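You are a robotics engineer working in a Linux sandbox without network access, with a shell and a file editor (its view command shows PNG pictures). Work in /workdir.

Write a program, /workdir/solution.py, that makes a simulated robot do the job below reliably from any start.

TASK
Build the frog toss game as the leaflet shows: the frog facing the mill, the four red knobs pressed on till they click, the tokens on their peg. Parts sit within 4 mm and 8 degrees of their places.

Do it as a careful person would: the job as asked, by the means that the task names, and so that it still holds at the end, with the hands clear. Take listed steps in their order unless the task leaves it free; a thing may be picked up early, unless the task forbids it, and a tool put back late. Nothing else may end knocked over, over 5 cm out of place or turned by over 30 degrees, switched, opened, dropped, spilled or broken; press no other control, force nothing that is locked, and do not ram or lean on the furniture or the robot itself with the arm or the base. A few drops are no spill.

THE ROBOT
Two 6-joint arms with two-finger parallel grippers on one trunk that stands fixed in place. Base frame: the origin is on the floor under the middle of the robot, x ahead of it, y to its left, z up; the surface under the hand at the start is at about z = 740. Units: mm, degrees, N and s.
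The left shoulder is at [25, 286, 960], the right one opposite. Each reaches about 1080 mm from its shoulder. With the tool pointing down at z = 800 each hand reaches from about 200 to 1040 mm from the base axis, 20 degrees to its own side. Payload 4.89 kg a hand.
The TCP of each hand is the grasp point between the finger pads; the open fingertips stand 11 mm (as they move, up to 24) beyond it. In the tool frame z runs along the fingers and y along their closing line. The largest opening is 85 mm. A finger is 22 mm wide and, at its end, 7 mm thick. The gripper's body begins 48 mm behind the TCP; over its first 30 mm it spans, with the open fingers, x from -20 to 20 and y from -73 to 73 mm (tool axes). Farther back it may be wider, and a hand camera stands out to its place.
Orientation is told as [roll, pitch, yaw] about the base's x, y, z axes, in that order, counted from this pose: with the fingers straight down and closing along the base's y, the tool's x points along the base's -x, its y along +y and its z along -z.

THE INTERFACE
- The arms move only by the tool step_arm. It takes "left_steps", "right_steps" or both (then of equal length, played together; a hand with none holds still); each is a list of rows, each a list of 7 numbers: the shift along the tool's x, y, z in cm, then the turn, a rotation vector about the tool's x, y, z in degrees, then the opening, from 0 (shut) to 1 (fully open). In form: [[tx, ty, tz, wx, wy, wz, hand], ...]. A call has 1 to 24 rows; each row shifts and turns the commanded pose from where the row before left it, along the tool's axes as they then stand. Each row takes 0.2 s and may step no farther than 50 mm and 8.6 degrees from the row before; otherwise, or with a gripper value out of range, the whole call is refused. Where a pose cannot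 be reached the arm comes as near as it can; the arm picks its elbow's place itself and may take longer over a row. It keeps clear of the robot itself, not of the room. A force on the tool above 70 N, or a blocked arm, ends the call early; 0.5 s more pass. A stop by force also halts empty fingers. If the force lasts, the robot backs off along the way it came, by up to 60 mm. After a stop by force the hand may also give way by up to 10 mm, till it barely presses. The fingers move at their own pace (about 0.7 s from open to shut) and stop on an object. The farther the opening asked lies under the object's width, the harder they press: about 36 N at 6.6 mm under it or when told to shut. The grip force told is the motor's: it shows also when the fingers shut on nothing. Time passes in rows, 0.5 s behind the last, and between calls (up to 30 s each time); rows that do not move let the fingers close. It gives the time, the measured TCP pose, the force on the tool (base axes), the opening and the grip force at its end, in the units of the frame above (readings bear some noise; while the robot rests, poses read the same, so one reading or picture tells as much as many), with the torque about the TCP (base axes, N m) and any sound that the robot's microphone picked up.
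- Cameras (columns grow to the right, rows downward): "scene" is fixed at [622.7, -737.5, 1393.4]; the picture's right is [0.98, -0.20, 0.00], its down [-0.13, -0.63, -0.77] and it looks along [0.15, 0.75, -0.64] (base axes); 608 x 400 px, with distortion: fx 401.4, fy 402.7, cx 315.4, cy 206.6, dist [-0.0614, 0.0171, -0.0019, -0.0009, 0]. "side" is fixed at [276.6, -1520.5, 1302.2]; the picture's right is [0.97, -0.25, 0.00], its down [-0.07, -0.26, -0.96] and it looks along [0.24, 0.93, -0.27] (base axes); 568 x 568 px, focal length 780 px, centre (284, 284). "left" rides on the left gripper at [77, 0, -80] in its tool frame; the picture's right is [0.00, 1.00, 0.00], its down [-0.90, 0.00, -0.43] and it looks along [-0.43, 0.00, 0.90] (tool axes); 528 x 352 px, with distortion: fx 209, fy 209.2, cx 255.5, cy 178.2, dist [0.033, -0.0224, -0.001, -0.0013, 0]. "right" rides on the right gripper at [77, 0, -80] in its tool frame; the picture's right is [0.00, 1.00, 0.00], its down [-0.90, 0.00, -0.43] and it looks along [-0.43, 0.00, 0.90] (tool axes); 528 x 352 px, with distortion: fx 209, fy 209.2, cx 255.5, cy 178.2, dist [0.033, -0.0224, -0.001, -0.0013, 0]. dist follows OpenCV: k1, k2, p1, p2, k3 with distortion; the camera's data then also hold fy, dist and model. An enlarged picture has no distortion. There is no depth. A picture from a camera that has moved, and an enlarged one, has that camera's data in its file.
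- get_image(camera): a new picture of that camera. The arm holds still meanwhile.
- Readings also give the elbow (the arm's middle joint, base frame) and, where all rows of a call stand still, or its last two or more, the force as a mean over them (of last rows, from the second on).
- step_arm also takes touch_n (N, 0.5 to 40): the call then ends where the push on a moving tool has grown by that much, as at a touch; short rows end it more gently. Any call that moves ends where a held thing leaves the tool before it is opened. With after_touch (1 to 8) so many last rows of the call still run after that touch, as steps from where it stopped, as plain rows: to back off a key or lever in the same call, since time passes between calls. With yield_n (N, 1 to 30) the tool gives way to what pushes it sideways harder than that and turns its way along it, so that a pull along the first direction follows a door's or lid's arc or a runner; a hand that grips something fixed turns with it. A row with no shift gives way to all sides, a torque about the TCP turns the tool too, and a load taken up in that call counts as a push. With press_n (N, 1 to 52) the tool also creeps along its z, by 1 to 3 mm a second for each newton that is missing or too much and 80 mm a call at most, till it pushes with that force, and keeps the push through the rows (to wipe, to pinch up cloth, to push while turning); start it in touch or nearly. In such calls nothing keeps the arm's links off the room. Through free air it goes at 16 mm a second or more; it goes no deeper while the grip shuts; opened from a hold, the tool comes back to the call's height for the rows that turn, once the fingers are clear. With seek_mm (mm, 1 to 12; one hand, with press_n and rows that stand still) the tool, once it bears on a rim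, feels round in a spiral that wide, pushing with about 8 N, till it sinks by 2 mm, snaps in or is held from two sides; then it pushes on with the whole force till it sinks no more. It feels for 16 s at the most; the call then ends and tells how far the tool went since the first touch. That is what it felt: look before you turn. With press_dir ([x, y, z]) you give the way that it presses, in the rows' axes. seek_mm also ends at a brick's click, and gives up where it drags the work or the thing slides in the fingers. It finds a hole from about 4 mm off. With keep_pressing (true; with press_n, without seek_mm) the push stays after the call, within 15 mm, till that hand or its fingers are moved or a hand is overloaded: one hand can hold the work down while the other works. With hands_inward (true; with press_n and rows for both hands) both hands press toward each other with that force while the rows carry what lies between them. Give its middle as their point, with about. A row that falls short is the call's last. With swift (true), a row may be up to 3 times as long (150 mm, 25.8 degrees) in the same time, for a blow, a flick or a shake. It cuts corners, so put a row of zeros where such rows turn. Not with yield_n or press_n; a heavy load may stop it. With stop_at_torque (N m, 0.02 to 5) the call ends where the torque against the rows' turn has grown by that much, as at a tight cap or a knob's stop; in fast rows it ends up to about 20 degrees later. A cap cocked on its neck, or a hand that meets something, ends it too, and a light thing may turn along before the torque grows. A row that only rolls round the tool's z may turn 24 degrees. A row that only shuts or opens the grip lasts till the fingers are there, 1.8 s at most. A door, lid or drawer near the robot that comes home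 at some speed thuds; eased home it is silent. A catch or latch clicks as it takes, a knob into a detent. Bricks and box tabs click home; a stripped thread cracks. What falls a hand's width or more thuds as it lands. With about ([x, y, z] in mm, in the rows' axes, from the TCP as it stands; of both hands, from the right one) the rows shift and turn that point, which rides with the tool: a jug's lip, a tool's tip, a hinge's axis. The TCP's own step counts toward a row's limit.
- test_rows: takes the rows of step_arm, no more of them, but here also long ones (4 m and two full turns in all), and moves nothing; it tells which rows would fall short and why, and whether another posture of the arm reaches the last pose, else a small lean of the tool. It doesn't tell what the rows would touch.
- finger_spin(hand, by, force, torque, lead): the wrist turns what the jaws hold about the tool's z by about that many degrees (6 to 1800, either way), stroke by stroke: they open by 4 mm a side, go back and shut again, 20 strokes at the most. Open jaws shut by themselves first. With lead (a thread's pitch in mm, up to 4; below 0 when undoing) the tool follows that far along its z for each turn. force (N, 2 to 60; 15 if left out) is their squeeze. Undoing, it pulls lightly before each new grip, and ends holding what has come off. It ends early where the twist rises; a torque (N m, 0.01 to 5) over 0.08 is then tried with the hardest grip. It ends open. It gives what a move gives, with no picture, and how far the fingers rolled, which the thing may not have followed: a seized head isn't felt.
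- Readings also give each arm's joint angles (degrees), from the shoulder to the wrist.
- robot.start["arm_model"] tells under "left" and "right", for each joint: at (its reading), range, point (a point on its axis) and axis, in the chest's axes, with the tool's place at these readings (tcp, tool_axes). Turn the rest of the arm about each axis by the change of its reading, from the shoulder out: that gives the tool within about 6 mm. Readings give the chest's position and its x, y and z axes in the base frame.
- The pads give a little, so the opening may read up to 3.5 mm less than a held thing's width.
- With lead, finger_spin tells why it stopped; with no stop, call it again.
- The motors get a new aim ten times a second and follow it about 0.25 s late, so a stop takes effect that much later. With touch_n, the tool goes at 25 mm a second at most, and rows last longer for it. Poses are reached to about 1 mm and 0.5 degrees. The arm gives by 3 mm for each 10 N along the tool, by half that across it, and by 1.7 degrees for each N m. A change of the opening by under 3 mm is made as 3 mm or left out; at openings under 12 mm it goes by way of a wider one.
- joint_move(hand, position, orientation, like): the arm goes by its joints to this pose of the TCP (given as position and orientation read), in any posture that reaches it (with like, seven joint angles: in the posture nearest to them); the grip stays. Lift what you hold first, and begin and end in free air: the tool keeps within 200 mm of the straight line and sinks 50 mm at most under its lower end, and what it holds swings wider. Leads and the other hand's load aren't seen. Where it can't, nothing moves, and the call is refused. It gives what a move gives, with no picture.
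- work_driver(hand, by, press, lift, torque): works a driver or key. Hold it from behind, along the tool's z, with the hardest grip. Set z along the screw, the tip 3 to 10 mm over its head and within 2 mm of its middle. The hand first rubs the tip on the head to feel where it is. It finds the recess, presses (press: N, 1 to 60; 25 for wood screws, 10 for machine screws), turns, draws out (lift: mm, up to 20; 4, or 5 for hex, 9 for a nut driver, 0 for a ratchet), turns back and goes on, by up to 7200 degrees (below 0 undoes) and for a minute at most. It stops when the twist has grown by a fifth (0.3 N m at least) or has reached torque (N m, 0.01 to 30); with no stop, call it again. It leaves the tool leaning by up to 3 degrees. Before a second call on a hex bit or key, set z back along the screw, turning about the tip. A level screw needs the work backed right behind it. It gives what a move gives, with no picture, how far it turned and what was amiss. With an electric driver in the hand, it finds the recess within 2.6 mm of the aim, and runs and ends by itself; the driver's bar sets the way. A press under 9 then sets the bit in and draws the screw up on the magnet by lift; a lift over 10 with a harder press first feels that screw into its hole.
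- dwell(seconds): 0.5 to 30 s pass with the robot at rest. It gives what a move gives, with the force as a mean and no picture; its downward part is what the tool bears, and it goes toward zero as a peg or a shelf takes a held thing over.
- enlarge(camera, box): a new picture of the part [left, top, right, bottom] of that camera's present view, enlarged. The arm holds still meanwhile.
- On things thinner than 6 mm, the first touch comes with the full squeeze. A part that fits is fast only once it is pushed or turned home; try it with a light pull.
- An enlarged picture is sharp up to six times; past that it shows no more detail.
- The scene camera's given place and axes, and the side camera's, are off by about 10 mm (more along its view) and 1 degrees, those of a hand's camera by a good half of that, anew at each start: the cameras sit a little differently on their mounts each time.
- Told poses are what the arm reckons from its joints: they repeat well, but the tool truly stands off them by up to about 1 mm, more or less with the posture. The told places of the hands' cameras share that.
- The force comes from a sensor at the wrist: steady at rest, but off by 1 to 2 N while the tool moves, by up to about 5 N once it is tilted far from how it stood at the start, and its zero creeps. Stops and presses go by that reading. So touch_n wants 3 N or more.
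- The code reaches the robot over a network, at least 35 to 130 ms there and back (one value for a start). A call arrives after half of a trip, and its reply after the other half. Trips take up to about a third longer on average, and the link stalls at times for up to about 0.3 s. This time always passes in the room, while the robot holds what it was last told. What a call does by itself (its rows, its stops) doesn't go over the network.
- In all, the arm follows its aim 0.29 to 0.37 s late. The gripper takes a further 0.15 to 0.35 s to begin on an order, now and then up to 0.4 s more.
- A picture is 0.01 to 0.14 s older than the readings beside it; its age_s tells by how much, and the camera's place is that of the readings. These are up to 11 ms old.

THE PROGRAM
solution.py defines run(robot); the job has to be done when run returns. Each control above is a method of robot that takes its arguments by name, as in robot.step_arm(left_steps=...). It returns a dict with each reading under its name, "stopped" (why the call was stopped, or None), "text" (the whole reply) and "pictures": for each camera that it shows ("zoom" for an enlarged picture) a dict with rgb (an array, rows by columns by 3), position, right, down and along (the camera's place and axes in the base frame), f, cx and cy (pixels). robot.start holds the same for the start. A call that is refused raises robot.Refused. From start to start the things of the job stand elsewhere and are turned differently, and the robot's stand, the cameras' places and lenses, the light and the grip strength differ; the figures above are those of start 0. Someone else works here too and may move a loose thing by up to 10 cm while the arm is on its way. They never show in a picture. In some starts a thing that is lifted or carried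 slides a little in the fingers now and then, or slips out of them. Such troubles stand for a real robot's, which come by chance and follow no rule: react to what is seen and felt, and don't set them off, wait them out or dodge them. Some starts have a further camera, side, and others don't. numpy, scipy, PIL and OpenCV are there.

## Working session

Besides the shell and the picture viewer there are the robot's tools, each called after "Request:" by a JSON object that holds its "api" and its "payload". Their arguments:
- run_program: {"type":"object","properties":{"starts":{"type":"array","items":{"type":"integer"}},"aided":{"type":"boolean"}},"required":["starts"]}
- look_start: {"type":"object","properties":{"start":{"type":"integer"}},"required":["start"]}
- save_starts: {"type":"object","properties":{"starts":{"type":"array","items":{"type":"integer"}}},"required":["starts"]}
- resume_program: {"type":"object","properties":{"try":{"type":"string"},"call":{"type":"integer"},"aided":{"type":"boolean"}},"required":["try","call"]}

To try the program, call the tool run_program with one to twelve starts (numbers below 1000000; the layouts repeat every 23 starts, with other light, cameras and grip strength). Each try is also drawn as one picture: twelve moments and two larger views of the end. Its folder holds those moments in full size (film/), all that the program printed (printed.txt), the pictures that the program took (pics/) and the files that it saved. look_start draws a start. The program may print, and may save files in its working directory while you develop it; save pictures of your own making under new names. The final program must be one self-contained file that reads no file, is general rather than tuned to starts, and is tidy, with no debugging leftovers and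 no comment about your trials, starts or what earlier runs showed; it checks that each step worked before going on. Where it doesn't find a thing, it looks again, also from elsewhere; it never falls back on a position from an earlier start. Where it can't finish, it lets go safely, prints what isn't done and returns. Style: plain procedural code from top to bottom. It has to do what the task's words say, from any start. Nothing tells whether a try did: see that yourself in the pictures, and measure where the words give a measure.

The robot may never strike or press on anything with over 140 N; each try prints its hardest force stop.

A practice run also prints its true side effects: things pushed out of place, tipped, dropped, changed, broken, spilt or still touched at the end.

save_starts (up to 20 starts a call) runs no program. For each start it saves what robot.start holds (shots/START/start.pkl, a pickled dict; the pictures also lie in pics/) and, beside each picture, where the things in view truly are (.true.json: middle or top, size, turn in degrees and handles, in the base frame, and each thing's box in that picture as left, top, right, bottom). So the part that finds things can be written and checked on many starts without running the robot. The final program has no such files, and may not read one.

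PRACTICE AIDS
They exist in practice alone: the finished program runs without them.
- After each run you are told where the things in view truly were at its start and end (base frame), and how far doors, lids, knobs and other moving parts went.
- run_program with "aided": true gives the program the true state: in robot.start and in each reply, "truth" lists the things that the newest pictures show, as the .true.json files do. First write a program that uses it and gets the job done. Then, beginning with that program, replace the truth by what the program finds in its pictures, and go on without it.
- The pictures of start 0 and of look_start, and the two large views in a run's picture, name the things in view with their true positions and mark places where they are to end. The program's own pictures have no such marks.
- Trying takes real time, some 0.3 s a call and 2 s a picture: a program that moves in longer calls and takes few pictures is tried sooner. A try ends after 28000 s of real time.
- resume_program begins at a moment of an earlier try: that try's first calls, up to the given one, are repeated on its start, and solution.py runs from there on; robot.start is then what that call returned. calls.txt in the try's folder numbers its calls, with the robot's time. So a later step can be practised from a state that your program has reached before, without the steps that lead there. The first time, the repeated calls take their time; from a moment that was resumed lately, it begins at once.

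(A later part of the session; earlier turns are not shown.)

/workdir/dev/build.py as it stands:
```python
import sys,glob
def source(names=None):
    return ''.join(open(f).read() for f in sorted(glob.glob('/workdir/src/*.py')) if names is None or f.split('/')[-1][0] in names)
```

```bash
cd /workdir; sed -n 420,830p bak/final_038.py
```

```text
# ---------------------------------------------------------------- the arms

MIRROR = {"left": np.array([1.0, 1, 1]), "right": np.array([1.0, -1, 1])}
SHOULDER = np.array([60.0, 420.0, 960.0])
UPPER_ARM, FOREARM, SIDEWAYS, WRIST, HAND = 425.0, 392.1, 134.0, 100.0, 242.1
CAMERA = pose((77, 0, -80), np.array([(0, 1, 0), (-0.9026, 0, -0.4304), (-0.4304, 0, 0.9026)]).T)


def wrist_axes(swing, lean):
    """Directions out along the arm's plane, across it, and along the middle wrist joint."""
    out = np.stack([np.cos(swing), np.sin(swing), 0 * swing], -1)
    return out, np.cross(Z, out), out * np.cos(lean)[..., None] + Z * np.sin(lean)[..., None]


def posture(hand, T):
    """How the arm stands for tool poses: the angles that set the tool's axes, its joints, and what it has to spare."""
    z, x = T[..., :3, 2] * MIRROR[hand], T[..., :3, 0] * MIRROR[hand]
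    w = T[..., :3, 3] * MIRROR[hand] - HAND * z - SHOULDER
    swing = np.arctan2(w[..., 1], w[..., 0]) + np.arcsin(SIDEWAYS / np.maximum(norm(w[..., :2]), SIDEWAYS))
    lean = np.arctan2(z[..., 0] * np.cos(swing) + z[..., 1] * np.sin(swing), -z[..., 2])
    out, across, e = wrist_axes(swing, lean)
    side = np.arcsin(np.clip((z * across).sum(-1), -1, 1))
    roll = np.arctan2(-(x * np.cross(e, z)).sum(-1), -(x * e).sum(-1))
    end = w - WRIST * e + SIDEWAYS * across
    bend = np.arccos(np.clip((norm(end) ** 2 - UPPER_ARM ** 2 - FOREARM ** 2) / (2 * UPPER_ARM * FOREARM), -1, 1))
    rise = np.arctan2((end * out).sum(-1), end[..., 2]) - np.arctan2(FOREARM * np.sin(bend), UPPER_ARM + FOREARM * np.cos(bend))
    elbow = UPPER_ARM * (out * np.sin(rise)[..., None] + Z * np.cos(rise)[..., None])
    joints = np.stack([0 * w, elbow, end, w - WRIST * e, w], -2)
    limits = [814 - norm(end), norm(end) - 300, 172 - np.degrees(abs(roll)), 68 - np.degrees(abs(side)),
              85 - np.degrees(abs(lean)), 265 - np.degrees(rise + bend + lean)]
    return SimpleNamespace(angles=np.stack([swing, lean, side, roll], -1), joints=(joints + SHOULDER) * MIRROR[hand],
                           spare=np.min(limits, 0))


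def tool_axes(hand, angles):
    swing, lean, side, roll = np.moveaxis(angles, -1, 0)
    out, across, e = wrist_axes(swing, lean)
    z = np.cross(across, e) * np.cos(side)[..., None] + across * np.sin(side)[..., None]
    x = -e * np.cos(roll)[..., None] - np.cross(e, z) * np.sin(roll)[..., None]
    x, z = x * MIRROR[hand], z * MIRROR[hand]
    return np.stack([x, np.cross(z, x), z], -1)


def fingertip(gap):
    """How far the fingertips stand beyond the TCP."""
    return 24 - 57.15 + np.sqrt(57.15 ** 2 - (gap / 2 - 6.2) ** 2)


def gripper_balls(gap):
    """Balls (x, y, z, radius) that cover the gripper, in its own frame."""
    y, z = gap / 2, fingertip(gap)
    knuckle = np.array([np.interp(gap, (0, 38, 85), v) for v in ((56, 62, 63), (-66, -77, -90))])
    finger = [grid((-6.8, 0, 6.8), (y + 2, y + 5), z - 2, 2), grid((-9, -3, 3, 9), (y + 2, y + 5), z - 5, 2),
              grid((-7.5, 0, 7.5), y + 3.5, z - np.array([10, 16, 23, 30]), 3.6),
              grid((-7.5, 0, 7.5), y + 9.5, z - np.array([10.5, 18, 28, 38]), 4),
              grid((-11, 0, 11), y + 25, z - 49, 8), grid((-11, 0, 11), y + 10, z - 46, 8),
              grid((-10, 10), (y + 25 + knuckle[0]) / 2, (z - 49 + knuckle[1]) / 2, 10), grid((-10, 10), *knuckle, 11),
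              grid((-11, 11), y / 2 + 12, z / 2 - 50, 9), grid((-10, 10), (0, 17), -58, 12), grid(0, 22, -80, 25)]
    body = [(0, 0, -120, 48), (-44, 0, -97, 19), (-44, 0, -116, 19), (81, 0, -100, 27), (52, 0, -114, 18)]
    return np.vstack(finger + [f * (1, -1, 1, 1) for f in finger] + [body])


def arm_balls(hand, T, gap):
    """Centres and radii of balls that cover the arm and its gripper."""
    shoulder, elbow, end, wrist1, wrist2 = np.moveaxis(posture(hand, T).joints, -2, 0)
    inward = wrist1 - end
    links = [(shoulder + inward, elbow + inward, (0.4, 0.6, 0.8), 70), (elbow, elbow + inward, (0, 0.6, 1.15), 72),
             (elbow, end, (0.3, 0.5, 0.7, 0.85, 1.05), 66), (end, wrist1, (0.5, 1, 1.2), 62),
             (wrist1, wrist2, (0.5, 1, 1.15), 62), (wrist2, T[..., :3, 3], (-0.1, 0.17, 0.33), 56)]
    centres = np.stack([a + s * (b - a) for a, b, shares, _ in links for s in shares], -2)
    radii = [radius for *_, shares, radius in links for _ in shares]
    gripper = gripper_balls(gap)
    return np.concatenate([centres, carry(T, gripper[:, :3])], -2), np.r_[radii, gripper[:, 3]]


def tool(hand):
    axes = Rotation.from_euler("xyz", world.now[hand + "_orientation"], degrees=True).as_matrix()
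    return pose(world.now[hand + "_position"], axes * (-1, 1, -1))


def finger_gap(hand):
    return world.now[hand + "_finger_gap"]


def robot_balls():
    return [np.concatenate(part) for part in zip(*[arm_balls(hand, tool(hand), finger_gap(hand)) for hand in HANDS])]


def sweep(hand, A, B, fine=1):
    """Tool poses from A to B, a row apart: the TCP goes straight while the wrist's joints turn evenly."""
    a, b = posture(hand, A).angles, posture(hand, B).angles
    axes = tool_axes(hand, np.linspace(a, b, 21))
    turning = 20 * norm(turn_of(axes[1:] @ axes[:-1].transpose(0, 2, 1))).max()
    count = fine * int(max(norm(B[:3, 3] - A[:3, 3]) / 45, turning / 7.5) + 1)
    return pose(np.linspace(A[:3, 3], B[:3, 3], count + 1), tool_axes(hand, np.linspace(a, b, count + 1)))[1:]


def fell_short():
    return "out of reach" in world.now["text"]


def follow(hand, path, **options):
    """Moves the tool through poses and lets it come to rest. Tells why it was stopped, if it was."""
    steps = inv(np.array([world.aim[hand], *path[:-1]])) @ np.array(path)
    rows = np.vstack([np.c_[steps[:, :3, 3] / 10, turn_of(steps[:, :3, :3])], np.zeros((2, 6))])
    rows = np.c_[rows, np.full(len(rows), world.opening[hand] / 85)].tolist()
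    for first in range(0, len(rows), 24):
        world.now = world.robot.step_arm(**{hand + "_steps": rows[first:first + 24]}, **options)
        if world.now["stopped"] or fell_short():
            break
    shift, twist = tool(hand)[:3, 3] - path[-1][:3, 3], turn_of(tool(hand)[:3, :3] @ path[-1][:3, :3].T)
    arrived = not world.now["stopped"] and norm(shift) < 1.3 and norm(twist) < 0.7
    world.aim[hand] = pose(path[-1][:3, 3] + shift / 6, turn(twist / 6) @ path[-1][:3, :3]) if arrived else tool(hand)
    return world.now["stopped"]


def set_fingers(hand, gap):
    world.opening[hand] = float(np.clip(gap, 0, 85))
    follow(hand, [world.aim[hand]])


# ---------------------------------------------------------------- pictures

LENS = SimpleNamespace(f=209.0, centre=np.array([255.5, 178.2]), size=np.array([528, 352]))


def enlarge(hand, middle, zoom):
    """An enlarged picture about a pixel of the hand camera's view."""
    size = np.ceil(LENS.size / zoom)
    corner = np.clip(middle - size / 2, 0, LENS.size - size).round()
    told = world.robot.enlarge(camera=hand, box=[int(v) for v in (*corner, *(corner + size))])["pictures"]["zoom"]
    axes = Rotation.from_matrix(np.c_[told["right"], told["down"], told["along"]] @ CAMERA[:3, :3].T).as_matrix()
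    T = pose(world.now[hand + "_position"], axes)
    return SimpleNamespace(rgb=cv2.GaussianBlur(told["rgb"], (0, 0), 0.7), f=told["f"], hand=hand, tool=T, masks={},
                           centre=np.array([told["cx"], told["cy"]]) - 0.5, eye=T @ world.mount[hand], balls=robot_balls())


def project(picture, points):
    seen = (points - picture.eye[:3, 3]) @ picture.eye[:3, :3]
    return seen[..., :2] / np.maximum(seen[..., 2:], 1) * picture.f + picture.centre


def station(target, azimuth, tilt, distance, roll=0.0):
    """The tool pose that has a target in the clear part of the camera's view, seen along an azimuth."""
    view = turn(Z * azimuth) @ turn(Y * -tilt)
    axes = view @ turn(Z * roll) @ turn(Y * 10) * (-1, 1, -1)
    return pose(target + view @ Z * distance - axes @ CAMERA[:3, 3], axes)


def sample(image, pixels, border=cv2.BORDER_CONSTANT):
    """Values of an image at pixel places of any shape."""
    flat = np.asarray(pixels, np.float32).reshape(-1, 2)
    padded = np.pad(flat, ((0, -len(flat) % 256 + 256), (0, 0))).reshape(-1, 256, 2)
    values = cv2.remap(image, padded, None, cv2.INTER_LINEAR, borderMode=border)
    return values.reshape(-1, *image.shape[2:])[:len(flat)].reshape(*pixels.shape[:-1], *image.shape[2:])


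def stations_of(pictures):
    """The pictures, grouped by the place that they were taken from."""
    groups = {}
    for picture in pictures:
        groups.setdefault((picture.hand, *picture.tool[:3, 3]), []).append(picture)
    return list(groups.values())


# ---------------------------------------------------------------- how a camera sits on its hand

def grain_features(pictures):
    """Features of the wood's grain from one station: places on the table, descriptors, and rays in the camera."""
    step, low, size = 0.8, np.array([450.0, pictures[0].tool[1, 3] - 560]), (900, 1400)
    top, wood = np.full(size[::-1], 128, np.uint8), np.zeros(size[::-1], np.uint8)
    for picture in pictures:
        rgb = picture.rgb.astype(np.float32) + 4
        grey = np.log(rgb.sum(2))
        grey = np.clip(128 + 500 * (grey - cv2.GaussianBlur(grey, (0, 0), 9)), 0, 255).astype(np.uint8)
        plane = np.c_[X * step, Y * step, (*low, TABLE) - picture.eye[:3, 3]]
        warp = np.c_[X * picture.f, Y * picture.f, (*picture.centre, 1)] @ picture.eye[:3, :3].T @ plane
        for source, target in ((grey, top), (np.uint8(rgb[..., 0] > 1.3 * rgb[..., 2]), wood)):
            cv2.warpPerspective(source, warp, size, target, cv2.WARP_INVERSE_MAP | cv2.INTER_LINEAR, cv2.BORDER_TRANSPARENT)
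    sift = cv2.SIFT_create(4000, contrastThreshold=0.012, enable_precise_upscale=True)
    upright = {key.pt: cv2.KeyPoint(*key.pt, key.size, 0, 0, key.octave) for key in sift.detect(top, cv2.erode(wood, np.ones((9, 9))))}
    keys, descriptors = sift.compute(top, list(upright.values()))
    places = low + step * np.array([key.pt for key in keys])
    return places, descriptors, unit(carry(inv(pictures[0].eye), np.c_[places, np.full(len(places), TABLE)]))


def matching_rays(a, b):
    """Pairs of rays to the same features from two stations. A match counts if those around it agree."""
    near = np.zeros((len(a[0]), len(b[0])), np.uint8)
    close = cKDTree(a[0]).sparse_distance_matrix(cKDTree(b[0]), 35, output_type="ndarray")
    near[close["i"], close["j"]] = 1
    pairs = np.array([(p[0].queryIdx, p[0].trainIdx) for p in cv2.BFMatcher().knnMatch(a[1], b[1], 2, near)
                      if len(p) == 2 and p[0].distance < min(0.85 * p[1].distance, 280)], int).reshape(-1, 2)
    motion = np.c_[a[0][pairs[:, 0]] / 50, b[0][pairs[:, 1]] - a[0][pairs[:, 0]]]
    pairs = pairs[cKDTree(motion).query_ball_point(motion, 1.2, return_length=True) > 3]
    pairs = pairs[::len(pairs) // 80 + 1]
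    return np.c_[a[2][pairs[:, 0]], b[2][pairs[:, 1]]]


def calibrate(pictures):
    """Corrects the cameras' mounts so that rays to matching features meet, and do so on the table, deck or tray."""
    stations = stations_of(pictures)
    features = [grain_features(group) for group in stations]
    matches = np.array([(i, j, *rays) for (i, a), (j, b) in itertools.combinations(enumerate(features), 2)
                        for rays in matching_rays(a, b)]).reshape(-1, 8)
    ends = matches[:, :2].astype(int).T
    tools = np.array([group[0].tool for group in stations])
    hands = np.array([HANDS.index(group[0].hand) for group in stations])
    if np.bincount(hands[ends.ravel()], minlength=2).min() < 100:
        raise Trouble("too little grain is in view to check the cameras")
    levels = np.array([TABLE, TABLE + 12, TRAY])

    def cameras(x):
        moves = pose(x.reshape(-1, 6)[:, :3], turn(x.reshape(-1, 6)[:, 3:]))
        mounts, arms, own = CAMERA @ moves[:2], moves[2:4], moves[4:]
        return mounts, shifted(tools @ own @ mounts[hands], arms[hands, :3, 3])

    def misses(x):
        eyes = cameras(x)[1]
        a, b = (np.einsum("nij,nj->ni", eyes[k, :3, :3], ray) for k, ray in zip(ends, (matches[:, 2:5], matches[:, 5:])))
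        start, across = eyes[ends[0], :3, 3], np.cross(a, b)
        base = eyes[ends[1], :3, 3] - start
        height = start[:, 2] + a[:, 2] * (np.cross(base, b) * across).sum(1) / norm(across) ** 2
        level = levels[abs(height[:, None] - levels).argmin(1)]
        return np.array([(base * unit(across)).sum(1), (height - level) * norm(across) / 2])

    spreads = np.repeat([(8, 0.6)] * 2 + [(0.5, 1)] * 2 + [(0.35, 0.035)] * len(stations), 3)
    x = np.zeros(len(spreads))
    for scale in (16, 8, 4, 2, 1, 0.7, 0.5, 0.4, 0.4):
        now = misses(x)
        weights = (np.cumprod(1 / (1 + (now / scale) ** 2), 0) * [[1], [scale < 1]]).ravel() / 0.6
        slopes = np.array([(misses(x + 1e-5 * e) - now).ravel() / 1e-5 for e in np.eye(len(x))]).T.clip(-50, 50) * weights[:, None]
        x -= np.linalg.solve(slopes.T @ slopes + np.diag(spreads ** -2), slopes.T @ (now.ravel() * weights) + x / spreads ** 2)
    mounts, eyes = cameras(x)
    world.mount = dict(zip(HANDS, mounts))
    for group, eye in zip(stations, eyes):
        for picture in group:
            picture.eye = eye


# ---------------------------------------------------------------- fitting shapes to the edges in pictures

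LOOSE, RESTING = (np.eye(3), (4, 4, 2, 4, 4, 12)), (np.eye(3), (2, 2, 0.5, 1, 1, 4))
SEATED, STANDING = (np.eye(3), (1, 1, 0.4, 0.5, 0.5, 1)), (np.eye(3), (8, 8, 0.01, 0.005, 0.005, 5))


def in_frame(picture, points, border=4):
    pixels = project(picture, points)
    return ((pixels > border) & (pixels < np.array(picture.rgb.shape[1::-1]) - border)).all(-1)


def passing(eye, points, centres):
    """How near the sight lines to points pass each of the centres."""
    ahead = unit(points - eye) @ (centres - eye).T
    along = np.clip(ahead, 0, norm(points - eye)[:, None])
    return np.sqrt(abs(norm(centres - eye) ** 2 - 2 * along * ahead + along ** 2))


def middle_of(thing):
    return point(thing.T, thing.model.middle)


def dots_of(thing):
    return carry(thing.T, thing.model.dots)


def unhidden(eye, points, things, balls):
    """Which points neither the things nor the robot's balls hide from the eye."""
    centres, radii = balls
    apart = norm(centres - eye) > radii
    free = (passing(eye, points, centres[apart]) > radii[apart]).all(1)
    near = passing(eye, points, np.reshape([middle_of(thing) for thing in things], (-1, 3)))
    for thing, gaps in zip(things, near.T):
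        some = free & (gaps < thing.model.radius)
        if some.any():
            back = inv(thing.T)
            free[some] = ~hidden_by(thing.model.rough, carry(back, points[some]), point(back, eye), -0.3)
    return free


def outline(thing, picture):
    """The points of a thing's edges that show in a picture, and the stretch of edge that each stands for."""
    model, eye = thing.model, picture.eye[:3, 3]
    own_eye = point(inv(thing.T), eye)
    front = [((own_eye - model.at) * normals).sum(1) > 0 for normals in (model.n1, model.n2)]
    i = np.flatnonzero((front[0] != front[1]) | model.sharp & front[0])
    i = i[in_frame(picture, carry(thing.T, model.at[i]))]
    stride = len(i) // 330 + 1
    i = i[::stride]
    i = i[~hidden_by(model, model.at[i], own_eye, -0.05)]
    i = i[unhidden(eye, carry(thing.T, model.at[i]), [other for other in world.things if other is not thing], picture.balls)]
    return carry(thing.T, model.at[i]), stride * model.along[i] @ thing.T[:3, :3].T


def nearest_edges(picture, pixels, normals, reach):
    """How far along their normals the likeliest edges lie from pixels, and how clear they are (0 to 1)."""
    steps = np.arange(-reach - 2, reach + 3)
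    lines = pixels[:, None] + steps[:, None] * normals[:, None]
    sideways = 1.4 * normals[:, None, ::-1] * (1, -1)
    rgb = sample(picture.rgb, np.array([lines - sideways, lines, lines + sideways]), cv2.BORDER_REPLICATE).mean(0, dtype=np.float32)
    tones = rgb @ np.float32([(1 / 3, 1.5, 0), (1 / 3, -1.5, -1.5), (1 / 3, 0, 1.5)])
    slope = norm(tones[:, 2:] - tones[:, :-2])
    level = (tones[:, 4:, 0] + tones[:, :-4, 0]) / 2 + 25
    before, here, after = slope[:, :-2] / level, slope[:, 1:-1] / level, slope[:, 2:] / level
    merit = np.sqrt(here) * (here >= before) * (here > after) * np.exp(-1.4 * (steps[2:-2] / reach) ** 2)
    best = np.arange(len(pixels)), merit.argmax(1)
    offsets = steps[2:-2][best[1]] + (before - after)[best] / np.minimum(2 * (before - 2 * here + after)[best], -1e-6)
    return offsets.clip(-reach - 1, reach + 1), np.minimum(here[best] / 0.15, 1) * (merit[best] > 0)


def crowding(picture, points, stretches):
    """How many pixels beside each edge point the next edge of the same thing runs."""
    pixels = project(picture, points).astype(np.float32)
    tangents = 10 * (project(picture, points + stretches / 10) - pixels).astype(np.float32)
    along, across = unit(tangents), unit(tangents)[:, ::-1] * (1, -1)
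    ahead, aside = (abs(v @ pixels.T - (v * pixels).sum(1)[:, None]) for v in (along, across))
    beside = (ahead < 0.7 * norm(tangents)[:, None]) & (aside > 0.4) & (abs(along @ along.T) > 0.9)
    return np.where(beside, aside, np.inf).min(1, initial=np.inf)


def edge_terms(picture, points, stretches, crowded, reach):
    """For edge points: pixels to the edge found, its clearness, its variance, its length in mm, and pixels per mm of motion."""
    pixels, axes = project(picture, points), picture.eye[:3, :3]
    tangents = 10 * (project(picture, points + stretches / 10) - pixels)
    normals = unit(tangents)[:, ::-1] * (1, -1)
    scale = picture.f / ((points - picture.eye[:3, 3]) @ axes[:, 2])
    slopes = scale[:, None] * np.c_[normals, -(normals * (pixels - picture.centre)).sum(1) / picture.f] @ axes.T
    reach = int(np.clip(reach * scale.mean(), 3, 45))
    variances = 0.25 + (0.12 * scale) ** 2 + np.where(crowded < 1.3 * reach + 1, crowded, 0) ** 2 / 2
    return np.c_[*nearest_edges(picture, pixels, normals, reach), variances, norm(tangents) / scale, slopes]


def fit(things, spreads, pictures, reach=4.0):
    """Moves things so that their edges fall on those in the pictures. Tells what share of each one's edges is found.

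    A spread says how far a thing may be off: (axes, mm along them and degrees about them). Each station may be a little off too.
    """
    stations = stations_of(pictures)
    size = 6 * (len(things) + len(stations))
    prior = np.diag(np.tile(np.repeat((0.6, 0.08), 3) ** -2, size // 6))
    for k, (axes, sigmas) in enumerate(spreads):
        both = np.kron(np.eye(2), axes)
        prior[6 * k:6 * k + 6, 6 * k:6 * k + 6] = both / np.square(sigmas) @ both.T
    x, starts, centres = np.zeros(size), [thing.T for thing in things], [middle_of(thing) for thing in things]
    seen, found = {}, np.zeros(len(things))
    for stage, span in enumerate(np.geomspace(reach, 0.6, 5)):
        tables = [np.zeros((0, 6 + size))]
        for (k, thing), (s, group) in itertools.product(enumerate(things), enumerate(stations, len(things))):
            eye = group[0].eye
            moved = shifted(turned_about(eye, x[6 * s + 3:6 * s + 6], eye[:3, 3]), x[6 * s:6 * s + 3])
            terms = [np.zeros((0, 10))]
            for picture in group:
                if stage % 2 == 0:
                    edges = outline(thing, picture)
                    seen[k, id(picture)] = inv(thing.T), *edges, crowding(picture, *edges)
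                back, points, stretches, crowded = seen[k, id(picture)]
                if len(points) > 4:
                    points, view = carry(thing.T @ back, points), SimpleNamespace(**{**vars(picture), "eye": moved})
                    terms.append(np.c_[edge_terms(view, points, stretches, crowded, span), points])
            terms, slopes, points = np.split(np.vstack(terms), (4, 7), 1)
            rows = np.zeros((len(points), size))
            rows[:, 6 * k:6 * k + 6] = np.c_[slopes, np.radians(np.cross(points - centres[k], slopes))]
            rows[:, 6 * s:6 * s + 6] = -np.c_[slopes, np.radians(np.cross(points - eye[:3, 3], slopes))]
            terms[:, 3] /= max(2.5, terms[:, 3].sum() / 100)
            tables.append(np.c_[np.full(len(points), k), terms, norm(slopes), rows])
        table = np.vstack(tables)
        (owner, offsets, clearness, variances, weights, scale), rows = table[:, :6].T, table[:, 6:]
        step = np.zeros(size)
        for share in (0.6, 0.4, 0.3, 0.25):
            agree = 1 / (1 + ((offsets - rows @ step) / np.maximum(share * span * scale, 0.8)) ** 2) ** 2
            weighted = rows.T * (weights * clearness * agree / variances)
            step = np.linalg.solve(weighted @ rows + prior, weighted @ offsets - prior @ x)
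        x += step
        for thing, start, centre, move in zip(things, starts, centres, x.reshape(-1, 6)):
            thing.T = shifted(turned_about(start, move[3:], centre), move[:3])
        hits = np.minimum(2 * clearness, 1) * (abs(offsets - rows @ step) < np.maximum(0.3 * scale, 0.8))
        found = np.array([(weights * hits)[owner == k].sum() / (weights[owner == k].sum() + 3) for k in range(len(things))])
    return found


def best_fit(things, spreads, pictures, starts, reaches, enough):
    """Fits things with the first of them set off from one pose after another, till enough of its edges are found."""
    others, results = [thing.T for thing in things[1:]], []
    for start in starts:
        for thing, T in zip(things, [start, *others]):
            thing.T = T
        for reach in reaches:
            found = fit(things, spreads, pictures, reach)
        results.append((found[0] - 0.03 * bool(results), found, [thing.T for thing in things]))
        if results[-1][0] > enough:
            break
    _, found, poses = max(results, key=lambda result: result[0])
    for thing, T in zip(things, poses):
        thing.T = T
    return found


# ---------------------------------------------------------------- finding things by their colour

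def solids_of(thing):
    return [carry(thing.T, solid) for solid in thing.model.solids]


def silhouette(picture, solids):
    filled = np.zeros(picture.rgb.shape[:2], np.uint8)
    for solid in solids:
        if ((solid - picture.eye[:3, 3]) @ picture.eye[:3, 2]).min() > 1:
            cv2.fillConvexPoly(filled, cv2.convexHull(np.int32(project(picture, solid).clip(-5000, 5000).round())), 1)
    return filled
```

```bash
cd /workdir; sed -n 830,1290p bak/final_038.py
```

```text
    return filled


def accounted_for(colour):
    """Solids that are known to have a colour: the green cabinet, the deck's red rings, and parts that are set."""
    owners = [thing for thing in world.things if thing.placed and COLOURS.get(thing.kind) == colour]
    rings = [carry(deck.T, circle(25, 12, at)) for deck in all_of("deck") for at in RINGS]
    return sum(map(solids_of, owners + all_of("cabinet") * (colour == "green")), rings * (colour == "red"))


def coloured(picture, colour):
    """How well each pixel fits a colour of the game (0 to 255). Colour that is accounted for counts neither way."""
    if colour not in picture.masks:
        red, green, blue = cv2.split(np.log(picture.rgb + np.float32(3)))
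        u, v, light = red - green, blue - green, np.maximum(np.maximum(red, green), blue)
        around = cv2.resize(cv2.medianBlur(np.uint8(light[::4, ::4] * 45), 31), light.shape[::-1]) / np.float32(45)
        margin = {"red": lambda: np.minimum(u + 0.55 * v - 0.33, (u + 0.55 * v - 0.3) / 6),
                  "blue": lambda: np.minimum(v - 0.12, -u - 0.05),
                  "green": lambda: np.minimum(0.55 * (-v - 0.1).clip(0, 0.55) * (light < 4.6) - u - 0.14, 0.1 - v),
                  "brass": lambda: np.minimum(-0.27 - v - 1.9 * u, u + 0.1),
                  "black": lambda: np.minimum((around - light - 0.55) / 2, 0.15 + 0.2 * (around - light - 0.6) - np.maximum(abs(u - 0.08), abs(v + 0.2) / 2)),
                  "cream": lambda: np.minimum(np.minimum(0.17 - u, u + 0.04), np.minimum(0.17 - abs(v + 0.28), (light - 4.7) / 3)),
                  "wood": lambda: np.minimum(u - 0.05, -0.14 - v),
                  "white": lambda: np.minimum(0.1 - np.maximum(abs(u - 0.02), abs(v + 0.03)), (light - 4.4) / 3)}[colour]()
        picture.masks = {colour: np.uint8(np.clip(0.5 + margin / 0.12, 0, 1) * 255)}
        picture.masks[colour][(silhouette(picture, accounted_for(colour)) > 0) & (margin > 0)] = 128
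    return picture.masks[colour]


PLAN = SimpleNamespace(low=np.array([400.0, -600.0]), size=(270, 460), step=3.0)


def plan_view(picture, image, height):
    """An image of the picture's size, as it falls on a level plane."""
    plane = np.c_[X * PLAN.step, Y * PLAN.step, (*PLAN.low, height) - picture.eye[:3, 3]]
    warp = np.c_[X * picture.f, Y * picture.f, (*picture.centre, 1)] @ picture.eye[:3, :3].T @ plane
    return cv2.warpPerspective(image, warp, PLAN.size, flags=cv2.WARP_INVERSE_MAP | cv2.INTER_LINEAR)


def seen_from(group, points):
    seen = np.any([in_frame(picture, points, 1) for picture in group], 0)
    seen[seen] = unhidden(group[0].eye[:3, 3], points[seen], world.things, group[0].balls)
    return seen


def colour_volume(group, colour, heights):
    """What one station shows of a colour on level planes, by x, y and height."""
    return np.dstack([np.max([plan_view(picture, coloured(picture, colour), height) for picture in group], 0).T for height in heights])


def colour_spots(pictures, colour):
    """Places, not taken by known things, at which the stations agree on a patch of a colour; the surest come first."""
    heights, stations = np.arange(TABLE + 5, TABLE + 110, 6), stations_of(pictures)
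    volumes = [colour_volume(group, colour, heights) for group in stations]
    votes = ndimage.uniform_filter(np.sum(volumes, 0, np.float32) / 255, (3, 3, 1))
    cells = np.argwhere((votes > 1.3) & (votes == ndimage.maximum_filter(votes, (5, 5, 3))))
    places = np.c_[PLAN.low + PLAN.step * cells[:, :2], heights[cells[:, 2]]]
    seen = np.array([seen_from(group, places) for group in stations])
    ayes = (seen * np.array([volume[tuple(cells.T)] / 255 for volume in volumes])).sum(0)
    merit = ayes / (seen.sum(0) + 1.2)
    around = ndimage.uniform_filter(votes, (29, 29, 1))[tuple(cells.T)] / votes[tuple(cells.T)]
    return places[merit > 0.45][np.argsort((around - 1.5 * merit)[merit > 0.45])]


def ground(places, things):
    """The height of the highest surface at each of some places (x, y)."""
    heights = np.arange(TABLE + 0.5, TABLE + 150)
    columns = np.array([(x, y, z) for x, y in places for z in heights])
    filled = np.zeros(len(columns), bool)
    for thing in things:
        if norm(middle_of(thing)[:2] - places).min() < thing.model.radius:
            filled |= distance_to(thing.model.rough, carry(inv(thing.T), columns)) < 0
    return np.maximum((filled.reshape(len(places), -1) * (heights + 0.5)).max(1), TABLE)


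@functools.cache
def coloured_body(kind):
    """The centre of a part's coloured body, and points spread through it, counted from there."""
    points, depth = bulk(kind)
    points = spread(points[(depth < -0.6) & (abs(points[:, 0]) < (20.5 if kind == "mill" else np.inf))][:5000], 520)
    return points.mean(0), np.float32(points - points.mean(0))


def colour_patches(pictures, colour, place, cell):
    """For the nearest stations, the view around a place in cells of a size: 1 has the colour, -1 has not, 0 is hidden."""
    patches = []
    for group in sorted(stations_of(pictures), key=lambda group: norm(group[0].eye[:3, 3] - place) / group[0].f):
        back = group[0].eye[:3, 3] - place
        axes = turn(turn_onto(Z, back))
        points = place + np.c_[grid(*[np.arange(-40, 41) * cell] * 2), np.zeros(81 * 81)] @ axes.T
        group = [picture for picture in group if in_frame(picture, points[::7]).any()]
        if len(patches) < 8 and any(in_frame(picture, place) for picture in group):
            blurred = points + grid((-0.35, 0.35), (-0.35, 0.35), 0)[:, None] @ axes.T * cell
            fits = np.max([sample(coloured(picture, colour), project(picture, blurred)) for picture in group], (0, 1))
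            nearer = points.reshape(81, 81, 3)[1::3, 1::3].reshape(-1, 3)
            seen = seen_from(group, nearer + unit(group[0].eye[:3, 3] - nearer) * np.maximum(place[2] + 3 - nearer[:, 2:], 0) * 1.5)
            values = (fits.reshape(81, 81) / 127.5 - 1) * np.kron(seen.reshape(27, 27), np.ones((3, 3)))
            patches.append(SimpleNamespace(values=np.float32(values.T), axes=np.float32(axes), distance=np.float32(norm(back))))
    return patches


def silhouette_scores(body, turns, shifts, patches, cell):
    """How much of the colour the silhouette of a body covers, by turn and shift, as a share of its own area."""
    scores, areas = 0, 1
    for patch in patches:
        seen = body @ (np.float32(turns).transpose(0, 2, 1) @ patch.axes)
        cells = (seen[..., :2] / (cell - seen[..., 2:] * (cell / patch.distance)) + 14).astype(int).clip(0, 27)
        silhouettes = np.zeros((len(turns), 28 * 28), np.float32)
        silhouettes[np.arange(len(turns))[:, None], cells[..., 0] * 28 + cells[..., 1]] = 1
        places = grid(*[np.arange(28) + 26.5] * 2) + (shifts @ patch.axes)[:, None, :2] / cell
        values = sample(patch.values, places)
        scores, areas = scores + silhouettes @ values.T, areas + silhouettes.mean(0) @ (0.2 + 0.8 * abs(values).mean(0))
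    return scores / areas


def likely_poses(pictures, kind, place):
    """The poses of a part near a place whose silhouettes fit its colour best, with a score for each."""
    centre, body = coloured_body(kind)
    cell = float(norm(body).max()) / 11
    anyhow, resting = Rotation.random(3500, 0).as_matrix(), (ANY_TURN[:, None] @ resting_poses(kind)).reshape(-1, 4, 4)
    lowest_tilt = 0.75 if kind == "deck" else -2
    anyhow, resting = anyhow[anyhow[:, 2, 2] > lowest_tilt][:350], resting[resting[:, 2, 2] > lowest_tilt]
    patches, shifts = colour_patches(pictures, COLOURS[kind], place, cell), grid(*[np.arange(-5, 6) * 2 * cell] * 3)
    if len(patches) < 2:
        return []
    scores = silhouette_scores(body, anyhow[:120], shifts, patches, cell)
    place = place + shifts[np.sort(scores, 0)[-10:].mean(0).argmax()]
    patches, shifts = colour_patches(pictures, COLOURS[kind], place, cell), grid(*[np.arange(-4, 5) * 0.8 * cell] * 3)
    levels = np.unique(ground(place[:2] + grid((-12, 0, 12), (-12, 0, 12)), world.things))
    turns, guesses = np.vstack([resting[:, :3, :3], anyhow]), []
    for scatter in (0, 7):
        scores = silhouette_scores(body, turns, shifts, patches, cell)
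        lowest = (turns[:, 2] @ (SHAPES[kind].corners - centre).T).min(1)[:, None] + (place + shifts)[:, 2]
        scores -= 0.05 * np.maximum(TABLE - lowest - 0.4 * cell, 0) / cell
        if not scatter:
            scores[:len(resting)] += 0.04 * (abs(lowest[:len(resting), :, None] - levels).min(2) < 0.5 * cell)
        best = np.argsort(-scores.max(1))[:30]
        guesses += [(scores[k].max(), pose(place + shifts[scores[k].argmax()] - turns[k] @ centre, turns[k])) for k in best]
        turns = turn(np.random.default_rng(0).normal(0, 6, (300, 3))) @ np.repeat(turns[best], 10, 0)
    chosen = []
    for score, T in sorted(guesses, key=lambda guess: -guess[0]):
        if len(chosen) < 5 and all(apartness(kind, T, other) > 0.1 * SHAPES[kind].radius for _, other in chosen):
            chosen.append((score, T))
    return chosen


def best_pictures(pictures, place, count):
    """For the stations that show a place largest, the picture of each that has it nearest its middle."""
    shown = [min(group, key=lambda picture: norm(project(picture, place) - LENS.size / 2))
             for group in stations_of(pictures)]
    shown = [picture for picture in shown if in_frame(picture, place, -10)]
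    return sorted(shown, key=lambda picture: norm(picture.eye[:3, 3] - place) / picture.f)[:count]


def clearance(points, things):
    """How far each of some points stays from the table and from things."""
    gaps = [distance_to(thing.model.rough, carry(inv(thing.T), points)) for thing in things
            if norm(middle_of(thing) - points).min() < thing.model.radius + 10]
    return np.min([points[:, 2] - TABLE] + gaps, 0)


def plausible(thing):
    """Whether a thing rests on something without being sunk into it, and is not one that is known already."""
    gaps = np.sort(clearance(dots_of(thing), world.things))
    known = any(norm(middle_of(other) - middle_of(thing)) < (5 if thing.kind == "token" else 11) for other in all_of(thing.kind))
    return bool(gaps[0] < max(6, thing.model.radius / 8) and gaps[22] > -2.5 and not known)


def rest_on_ground(thing):
    """A thing that is found about level with the table or the tray stands right on it."""
    level = ground(middle_of(thing)[None, :2], all_of("tray"))[0]
    gap = dots_of(thing)[:, 2].min() - level
    if level <= TRAY and -4.5 < gap < 1.5:
        thing.T = shifted(thing.T, -Z * gap)


def filling(thing, pictures):
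    """How much of a part's colour there is on those points of its body that nothing hides."""
    centre, body = coloured_body(thing.kind)
    points, values = carry(thing.T, centre + 0.85 * body[:150]), [[0]]
    for picture in pictures:
        seen = in_frame(picture, points, 1) & unhidden(picture.eye[:3, 3], points, obstacles(thing), picture.balls)
        values.append(sample(coloured(picture, COLOURS[thing.kind]), project(picture, points[seen])))
    return np.concatenate(values).mean() / 255


def spill(thing, pictures):
    """How much of a part's colour there is just outside its outline."""
    shares = []
    for picture in pictures:
        inside, pixels = silhouette(picture, solids_of(thing)), picture.f / norm(middle_of(thing) - picture.eye[:3, 3])
        near, far = (cv2.dilate(inside, np.ones((2 * int(mm * pixels) + 1,) * 2, np.uint8)) for mm in (1.5, 5))
        shares += [coloured(picture, COLOURS[thing.kind])[far > near].mean() / 255] if (far > near).any() else []
    return np.mean(shares or [1])


def stands_out(thing, pictures):
    """Whether a brightly coloured part has its colour within its outline rather than around it."""
    return COLOURS.get(thing.kind) in (None, "black", "cream") or filling(thing, pictures) - spill(thing, pictures) > 0.3


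def mistakes_about(thing):
    """How often a part that was looked for in a thing's place has turned out not to be there."""
    return sum(norm(middle_of(thing) - place) < 20 for place in world.mistakes)


def off_table(places):
    """How far places lie beyond what is known to be table top."""
    return (places[..., :2] @ world.table[:, :2].T + world.table[:, 2]).max(-1)


def recognise(pictures, kinds, place):
    """The part, of some kinds that share a colour, that the pictures show at a place; None if there is none."""
    results = []
    for kind in kinds:
        guesses = likely_poses(pictures, kind, place)
        guesses = [(score, T @ twin) for score, T in guesses for twin in HALF_TURN[:1 + (kind == "deck")]]
        for score, T in guesses:
            if score > max(guesses[0][0] - 0.12, 0.33):
                thing = new_thing(kind, T)
                for reach in (3.5, 2) if kind in SMALL else (12, 6, 2.5):
                    views = best_pictures(pictures, middle_of(thing), 7)
                    found = fit([thing], [LOOSE], views, reach)[0]
                rest_on_ground(thing)
                merit = found + score / 2 - max(spill(thing, views) - 0.15, 0) / 2 - 0.25 * (off_table(middle_of(thing)) > 70)
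                thing.merit = merit - 0.15 * mistakes_about(thing)
                results += [thing] if found > 0.4 and merit > 0.72 and mistakes_about(thing) < 3 and plausible(thing) else []
                if found > 0.7 and kind != "knob":
                    break
    return max(results, key=lambda thing: thing.merit, default=None)


def find_by_colour(pictures):
    """Adds missing parts to the known things, as far as the pictures show them. Doubtful ones give way to surer ones."""
    for picture in pictures:
        picture.masks = {}
    for colour in dict.fromkeys(COLOURS[kind] for kind in COLOURS if missing(kind)):
        kinds, tried, doubtful = [kind for kind in COLOURS if COLOURS[kind] == colour], [], []
        for place in colour_spots(pictures, colour):
            wanted = [kind for kind in kinds if missing(kind)]
            taken = any(distance_to(thing.model.rough, carry(inv(thing.T), [place]))[0]
                        < (8 if thing.kind in (*kinds, "leaflet") else -2) for thing in world.things)
            if wanted and not taken and len(tried) < 14 and all(norm(place - other) > 14 for other in tried):
                tried.append(place)
                thing = recognise(pictures, wanted, place)
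                if thing:
                    (world.things if thing.merit > 0.95 else doubtful).append(thing)
        for thing in sorted(doubtful, key=lambda thing: -thing.merit):
            if missing(thing.kind) and all(norm(middle_of(thing) - middle_of(other)) > 12 for other in world.things):
                world.things.append(thing)


# ---------------------------------------------------------------- finding flat-topped things by their outline

def level_edges(pictures, height):
    """A plan of the edges that all views put at the same place on a level: their strength by doubled angle."""
    total, count = np.zeros((*PLAN.size[::-1], 2), np.float32), np.full((*PLAN.size[::-1], 1), 1.5, np.float32)
    for picture in pictures:
        seen = cv2.erode(plan_view(picture, np.ones(picture.rgb.shape[:2], np.uint8), height), np.ones((5, 5)))
        left, top, width, depth = cv2.boundingRect(seen)
        part = np.s_[top:top + depth, left:left + width]
        if seen.any():
            logs = np.log(plan_view(picture, cv2.GaussianBlur(picture.rgb, (0, 0), 1.3), height)[part] + np.float32(15))
            dx, dy = (cv2.Sobel(logs, cv2.CV_32F, *order) for order in ((1, 0), (0, 1)))
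            xx, xy, yy = ((a * b).sum(2) for a, b in ((dx, dx), (dx, dy), (dy, dy)))
            total[part] += np.dstack([xx - yy, 2 * xy]) * (seen[part] / (xx + yy + 0.8))[..., None]
            count[part] += seen[part][..., None]
    total /= count
    return total - cv2.GaussianBlur(total, (0, 0), 3)


def match_outline(pictures, model, height, floor=TABLE):
    """The poses on a floor that best lay a shape's edges at a height over it on those in the pictures."""
    level = model.sharp & (abs(model.at[:, 2] - height) < 0.3) & (abs(model.along[:, 2]) < 0.1)
    points, along = (v[level, 0] + 1j * v[level, 1] for v in (model.at, model.along))
    half, best = int(abs(points).max() / PLAN.step) + 2, []
    edges = np.pad(level_edges(pictures, floor + height), ((half, half), (half, half), (0, 0)))
    for yaw in np.arange(0, 360, 2.5):
        spin = np.exp(1j * np.radians(yaw))
        stencil = np.zeros((2 * half + 1, 2 * half + 1), np.complex64)
        cells = np.round(np.array([(points * spin).imag, (points * spin).real]) / PLAN.step).astype(int) + half
        np.add.at(stencil, tuple(cells), -(along * spin) ** 2 / abs(along))
        scores = cv2.matchTemplate(edges, cv2.GaussianBlur(np.dstack([stencil.real, stencil.imag]), (0, 0), 0.7), cv2.TM_CCORR)
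        _, score, _, cell = cv2.minMaxLoc(scores)
        best.append((score, yaw, *(PLAN.low + PLAN.step * np.array(cell))))
    peaks = sorted((row for k, row in enumerate(best) if row >= max(best[k - 1], best[(k + 1) % len(best)])), reverse=True)
    return [pose((x, y, floor), turn(Z * yaw)) for score, yaw, x, y in peaks[:3] if score > 0.6 * peaks[0][0]]


def match_leaflet(pictures):
    """The poses at which the leaflet's white margins, and what is beside them, fit the pictures best."""
    heights = np.arange(12, 160, 21)
    white = np.sum([colour_volume(group, "white", TABLE + heights) for group in stations_of(pictures)], 0, np.float32)
    white, best = ndimage.uniform_filter(white, (2, 2, 1)), []
    marks = [(side * (210 - 8 * sign), 0.577 * (height - 4.7), level, sign)
             for level, height in enumerate(heights) for side in BOTH for sign in BOTH]
    marks = np.array(marks + [(x, 10 * sign - 4, 0, sign / 2) for x in range(-200, 201, 40) for sign in BOTH])
    for yaw in np.arange(-135, -45, 1.5):
        cells = np.round(marks[:, :3] @ turn(Z * yaw)[:2].T / PLAN.step).astype(int)
        scores = sum(sign * np.roll(white[..., int(level)], -cell, (0, 1)) for cell, (_, _, level, sign) in zip(cells, marks))
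        best.append((scores.max(), yaw, *(PLAN.low + PLAN.step * np.array(np.unravel_index(scores.argmax(), scores.shape)))))
    return [pose((x, y, TABLE), turn(Z * yaw)) for _, yaw, x, y in sorted(best, reverse=True)[:3]]


def showing(pictures, thing, count):
    """So many of the pictures that show a good part of a thing."""
    near = [picture for picture in pictures if in_frame(picture, carry(thing.T, thing.model.dots)).mean() > 0.1]
    return near[::len(near) // count + 1]


def add_standing(pictures, kind, guesses):
    """Adds the thing that stands on the table at the best of some guesses, with the parts that the pictures show in it."""
    results = []
    for T in guesses:
        thing = new_thing(kind, T)
        for reach in (7, 2.5):
            found = fit([thing], [STANDING], showing(pictures, thing, 12), reach)[0]
        if found > 0.5 and sum(seen_from(group, dots_of(thing)).mean() > 0.2 for group in stations_of(pictures)) > 1:
            parts = [new_thing(part, thing.T @ pose(place)) for part, place in HOLDS.get(kind, []) if missing(part)]
            shown = [fit([part], [SEATED], showing(pictures, part, 12), 2)[0] for part in parts]
            results.append((found + sum(shown) / 4, thing.T, [part for part, share in zip(parts, shown) if share > 0.35]))
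    if results:
        _, T, parts = max(results, key=lambda result: result[0])
        world.things += [new_thing(kind.replace("full ", ""), T)] + parts


# ---------------------------------------------------------------- finding a divider by its long edges

def edge_support(pictures, points, along):
    """How well the pictures agree that edges run through points in some directions (0 to 1)."""
    flat, along = points.reshape(-1, 3), np.broadcast_to(along, points.shape).reshape(-1, 3)
    total, count = np.zeros(len(flat)), np.zeros(len(flat))
    for group in stations_of(pictures):
        unseen = np.ones(len(flat), bool)
        for picture in group:
            i = np.flatnonzero(unseen & in_frame(picture, flat))
            pixels, unseen[i] = project(picture, flat[i]), False
            offsets, clearness = nearest_edges(picture, pixels, unit(project(picture, flat[i] + along[i]) - pixels)[:, ::-1] * (1, -1), 3)
            total[i] += np.minimum(2 * clearness, 1) ** 2 * np.exp(-(offsets / 2.2) ** 2)
        count += ~unseen
    return (total / np.maximum(count, 5)).reshape(points.shape[:-1])


def straight_edges(pictures):
    """Straight edges in space that belong neither to the table nor to a known thing, as pairs of ends; the surest come first."""
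    rays, eyes, edges = [np.zeros((0, 2, 3))], [np.zeros((0, 3))], []
    for picture in pictures:
        lines = cv2.createLineSegmentDetector(scale=0.6).detect(np.uint8(70 * np.log1p(picture.rgb[..., :2].mean(2) / 8)))[0]
        lines = np.reshape([] if lines is None else lines, (-1, 2, 2))
        lines = lines[norm(lines[:, 0] - lines[:, 1]) > 45]
        rays.append(unit(np.dstack([(lines - picture.centre) / picture.f, np.ones((len(lines), 2))])) @ picture.eye[:3, :3].T)
        eyes.append(np.tile(picture.eye[:3, 3], (len(lines), 1)))
    rays, eyes = np.vstack(rays), np.vstack(eyes)
    normals = unit(np.cross(rays[:, 0], rays[:, 1]))
    for eye, pair, normal in zip(eyes, rays, normals):
        j = np.flatnonzero((abs(normals @ normal) < 0.96) & (norm(eyes - eye) > 30))
        ends = eye + pair * (((eyes[j] - eye) * normals[j]).sum(1)[:, None] / (normals[j] @ pair.T + 1e-9))[..., None]
        shared = angle((ends.mean(1) - eyes[j])[:, None], rays[j]).max(1) < angle(rays[j, 0], rays[j, 1])
        edges.append(ends[shared & (abs(ends[..., 2] - TABLE - 70).max(1) < 73)])
    owner, edges = np.repeat(np.arange(len(edges)), list(map(len, edges))), np.vstack([np.zeros((0, 2, 3)), *edges])
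    along = edges[:, 1:] - edges[:, :1]
    points = edges[:, :1] + np.linspace(0.1, 0.9, 5)[:, None] * along
    supports, chosen = edge_support(pictures, points, unit(along)).mean(1), []
    best = np.argsort(-supports)[np.unique(owner[np.argsort(-supports)], return_index=True)[1]]
    for k in best[np.argsort(-(supports * norm(along[:, 0]).clip(None, 100) ** 0.3)[best])]:
        if len(chosen) < 12 and np.median(clearance(points[k], world.things)) > 2.5:
            chosen += [edges[k]] if all(norm(np.cross(edges[k] - a, unit(b - a))).max() > 3 for a, b in chosen) else []
    return chosen


def wooden(pictures, points):
    """How much wood the stations show at some points, as far as they see them (0 to 1)."""
    total, count = 0, 0
    for group in stations_of(pictures):
        seen = points[seen_from(group, points)]
        total += np.max([sample(coloured(picture, "wood"), project(picture, seen)) for picture in group], 0).sum() / 255
        count += len(seen)
    return total / max(count, 4 * len(points))


def planks_along(pictures, model, start, end):
    """Poses for the middle of a plank that has a long edge through two points, with how well its other edges are borne out."""
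    (length, _, width), along = model.high - model.low, unit(end - start)
    asides = turn(np.arange(0, 360, 3)[:, None] * along) @ unit(np.cross(along, Z))
    supports = edge_support(pictures, np.linspace(start, end, 9) + width * asides[:, None], along).mean(1)
    peaks = np.flatnonzero(supports == ndimage.maximum_filter1d(supports, 7, mode="wrap"))
    steps, span = (start + end) / 2 + np.arange(-length, length, 1.5)[:, None] * along, int(round(length / 1.5))
    guesses = []
    for aside in asides[peaks[np.argsort(-supports[peaks])[:3]]]:
        ends = edge_support(pictures, steps[:, None] + np.linspace(0.15, 0.85, 5)[:, None] * width * aside, aside).mean(1)
        sides = edge_support(pictures, steps[:, None] + np.outer((0, width), aside), along).mean(1).cumsum()
        scores = ndimage.uniform_filter1d(ends[:-span] + ends[span:] + 5 * (sides[span:] - sides[:-span]) / span, 2)
        T = pose(steps[scores.argmax()] + (length * along + width * aside) / 2, np.c_[along, np.cross(aside, along), aside])
        guesses.append((scores.max() + 2 * wooden(pictures, carry(T, grid(np.linspace(-0.45, 0.45, 10) * length, 0, (-12, 0, 12)))), T))
    return guesses


def find_divider(pictures, kind):
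    """Adds a divider that lies or leans anywhere, if the pictures show it."""
    model, results = SHAPES[kind], []
    guesses = [guess for edge in straight_edges(pictures) for guess in planks_along(pictures, model, *edge)]
    faces = np.array([pose(Y * 3), pose(Y * -3), spun(9, X), spun(-9, X)]) @ pose(-model.middle)
    notch = grid((-3.35, 3.35), (-3, 3), np.arange(4, 15, 2) + 20 * (kind == "long divider"))
    for score, T in sorted(guesses, key=lambda guess: -guess[0])[:12]:
        thing = new_thing(kind, T @ faces[0])
        views = showing(pictures, thing, 14)
        best_fit([thing], [LOOSE], views, T @ faces, (3, 1.5), 0.8)
        ways = thing.T @ pose(model.middle) @ spun(np.array([0, 180]), X) @ pose(-model.middle)
        notched = [edge_support(pictures, carry(way, notch), way[:3, 2]).mean() for way in ways]
        thing.T = ways[np.argmax(notched)]
        found = fit([thing], [LOOSE], views, 1.5)[0]
        thing.merit = found + score / 6 + np.ptp(notched) / 2 - 1 - 0.15 * mistakes_about(thing)
        results += [thing] if found > 0.6 and thing.merit > 0.92 and plausible(thing) else []
    world.things += sorted(results, key=lambda thing: -thing.merit)[:1]


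# ---------------------------------------------------------------- taking stock

def find_in_places(pictures):
    """Adds missing parts that sit in a holder or in the game."""
    places = [(kind, holder.T @ pose(place)) for name, holds in HOLDS.items() for kind, place in holds
              for holder in all_of(name.replace("full ", ""))]
    places += [(kind, T) for kind in SEATS if ready(kind) for T in free_seats(kind)]
    for kind, T in places:
        part = new_thing(kind, T)
        if missing(kind) and all(norm(middle_of(part) - middle_of(other)) > 4 for other in all_of(kind)):
            if fit([part], [SEATED], showing(pictures, part, 12), 3)[0] > 0.6:
                world.things.append(part)


def find_everything(pictures):
    for kind, height in (("cabinet", 50), ("deck", 12), ("tray", 16)):
        if not all_of(kind):
            add_standing(pictures, kind, match_outline(pictures, SHAPES[kind], height))
    if not all_of("rack"):
        slides = pose(grid((-4, 4), (-2.5, 2.5), 0))
        add_standing(pictures, "full rack", [T @ slide for T in match_outline(pictures, SHAPES["full rack"], 46) for slide in slides])
    if not all_of("leaflet"):
        add_standing(pictures, "leaflet", match_leaflet(pictures))
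    find_in_places(pictures)
    find_by_colour(pictures)
    for kind in filter(missing, DIVIDERS):
        find_divider(pictures, kind)


def borne_out(thing, spread, pictures):
    """Whether a thing is where it is thought to be, as far as the pictures show that place."""
    views, before = best_pictures(pictures, middle_of(thing), 7), thing.T
    if sum(len(outline(thing, view)[0]) > 25 for view in views) < 3:
        return True
    found, thing.T = fit([thing], [spread], views, 3)[0], before
    return found > (0.45 if spread is STANDING else 0.33)


def take_stock(pictures):
    """Brings what is known of all things up to date with some pictures."""
    for base in (placed("deck") or all_of("cabinet")):
        if not borne_out(base, STANDING, pictures):
            before = base.T
            guesses = match_outline(pictures, base.model, 12 if base.placed else 50, before[2, 3])
            if best_fit([base], [STANDING], pictures, [before, *guesses], (7, 2.5), 0.7)[0] < 0.5:
```

```bash
cd /workdir; cat dev/s5.py; cd dev; OMP_NUM_THREADS=1 timeout 560 python s5.py '[23,24,25,26,27,28,29,30,31,32,33,34]' 2>&1 | cut -c1-200 | head -70
```

```text
"""plan costs of whole layouts, for both ways round of the deck"""
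exec(open('/workdir/dev/off.py').read())
import build
def simulate(n,flip):
    ck('021_start64/ck114.pkl');world.failed=[]
    for h in HANDS: setpose(h,PARKED[h],85)
    world.things=[new_thing(k,T) for k,T in pickle.load(open('/workdir/dev/W%d.pkl'%n,'rb'))];world.table=table_outline()
    cab=all_of('cabinet')[0].T;D=sorted(cab@SEATS['deck'],key=lambda T:T[1,1])[flip]
    global free_seats
    def free_seats(kind):
        if kind=='deck': return [D]
        return [(cab if kind in DIVIDERS else D)@s for s in SEATS[kind] if all(apartness(kind,p.seat,s)>3 for p in placed(kind))]
    out=[];total=0
    for part in hemmed_in():
        p=plan_aside(part)
        if p: part=p.part;part.T=p.target;out.append('room:'+part.kind)
    for kind in SEATS:
        for _ in range(9):
            if not loose(kind): break
            p=plan_step(kind)
            if p is None: out.append(kind+':NONE');world.things.remove(loose(kind)[0]);total+=50;continue
            if p.way=='aside': p.part.T=p.target;out.append('%s:aside%.0f'%(p.part.kind,p.cost));continue
            T=p.target if p.way=='seat' else seat_poses(kind)[0]
            total+=p.cost
            if p.cost>7.5 or p.way!='seat': out.append('%s:%s%.0f'%(kind,p.way,p.cost))
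            p.part.T=T;p.part.seat=inv(base_of(kind).T)@T;p.part.placed=p.part.finished=True
    print(n,'L%d'%(n%23),'deck yaw %.0f'%heading(D[:3,0]),'total %.0f'%total,*out,flush=True)
for n in eval(sys.argv[1]):
    W=pickle.load(open('/workdir/dev/W%d.pkl'%n,'rb'));yaw=heading([T for k,T in W if k=='cabinet'][0][:3,0])
    for flip in (0,1)[:1+(abs(abs(yaw)-90)<25)]: simulate(n,flip)
23 L0 deck yaw 99 total 41 knob:aside14
23 L0 deck yaw -81 total 42 knob:aside14
24 L1 deck yaw 93 total 55 knob:aside14
24 L1 deck yaw -87 total 55 knob:aside14
25 L2 deck yaw -173 total 55 room:knob post:aside12 bridge:across7 bridge:aside7
26 L3 deck yaw -94 total 45 knob:seat10
26 L3 deck yaw 86 total 45 knob:seat10
27 L4 deck yaw -161 total 41
28 L5 deck yaw -167 total 51 knob:aside14
29 L6 deck yaw -107 total 42
```

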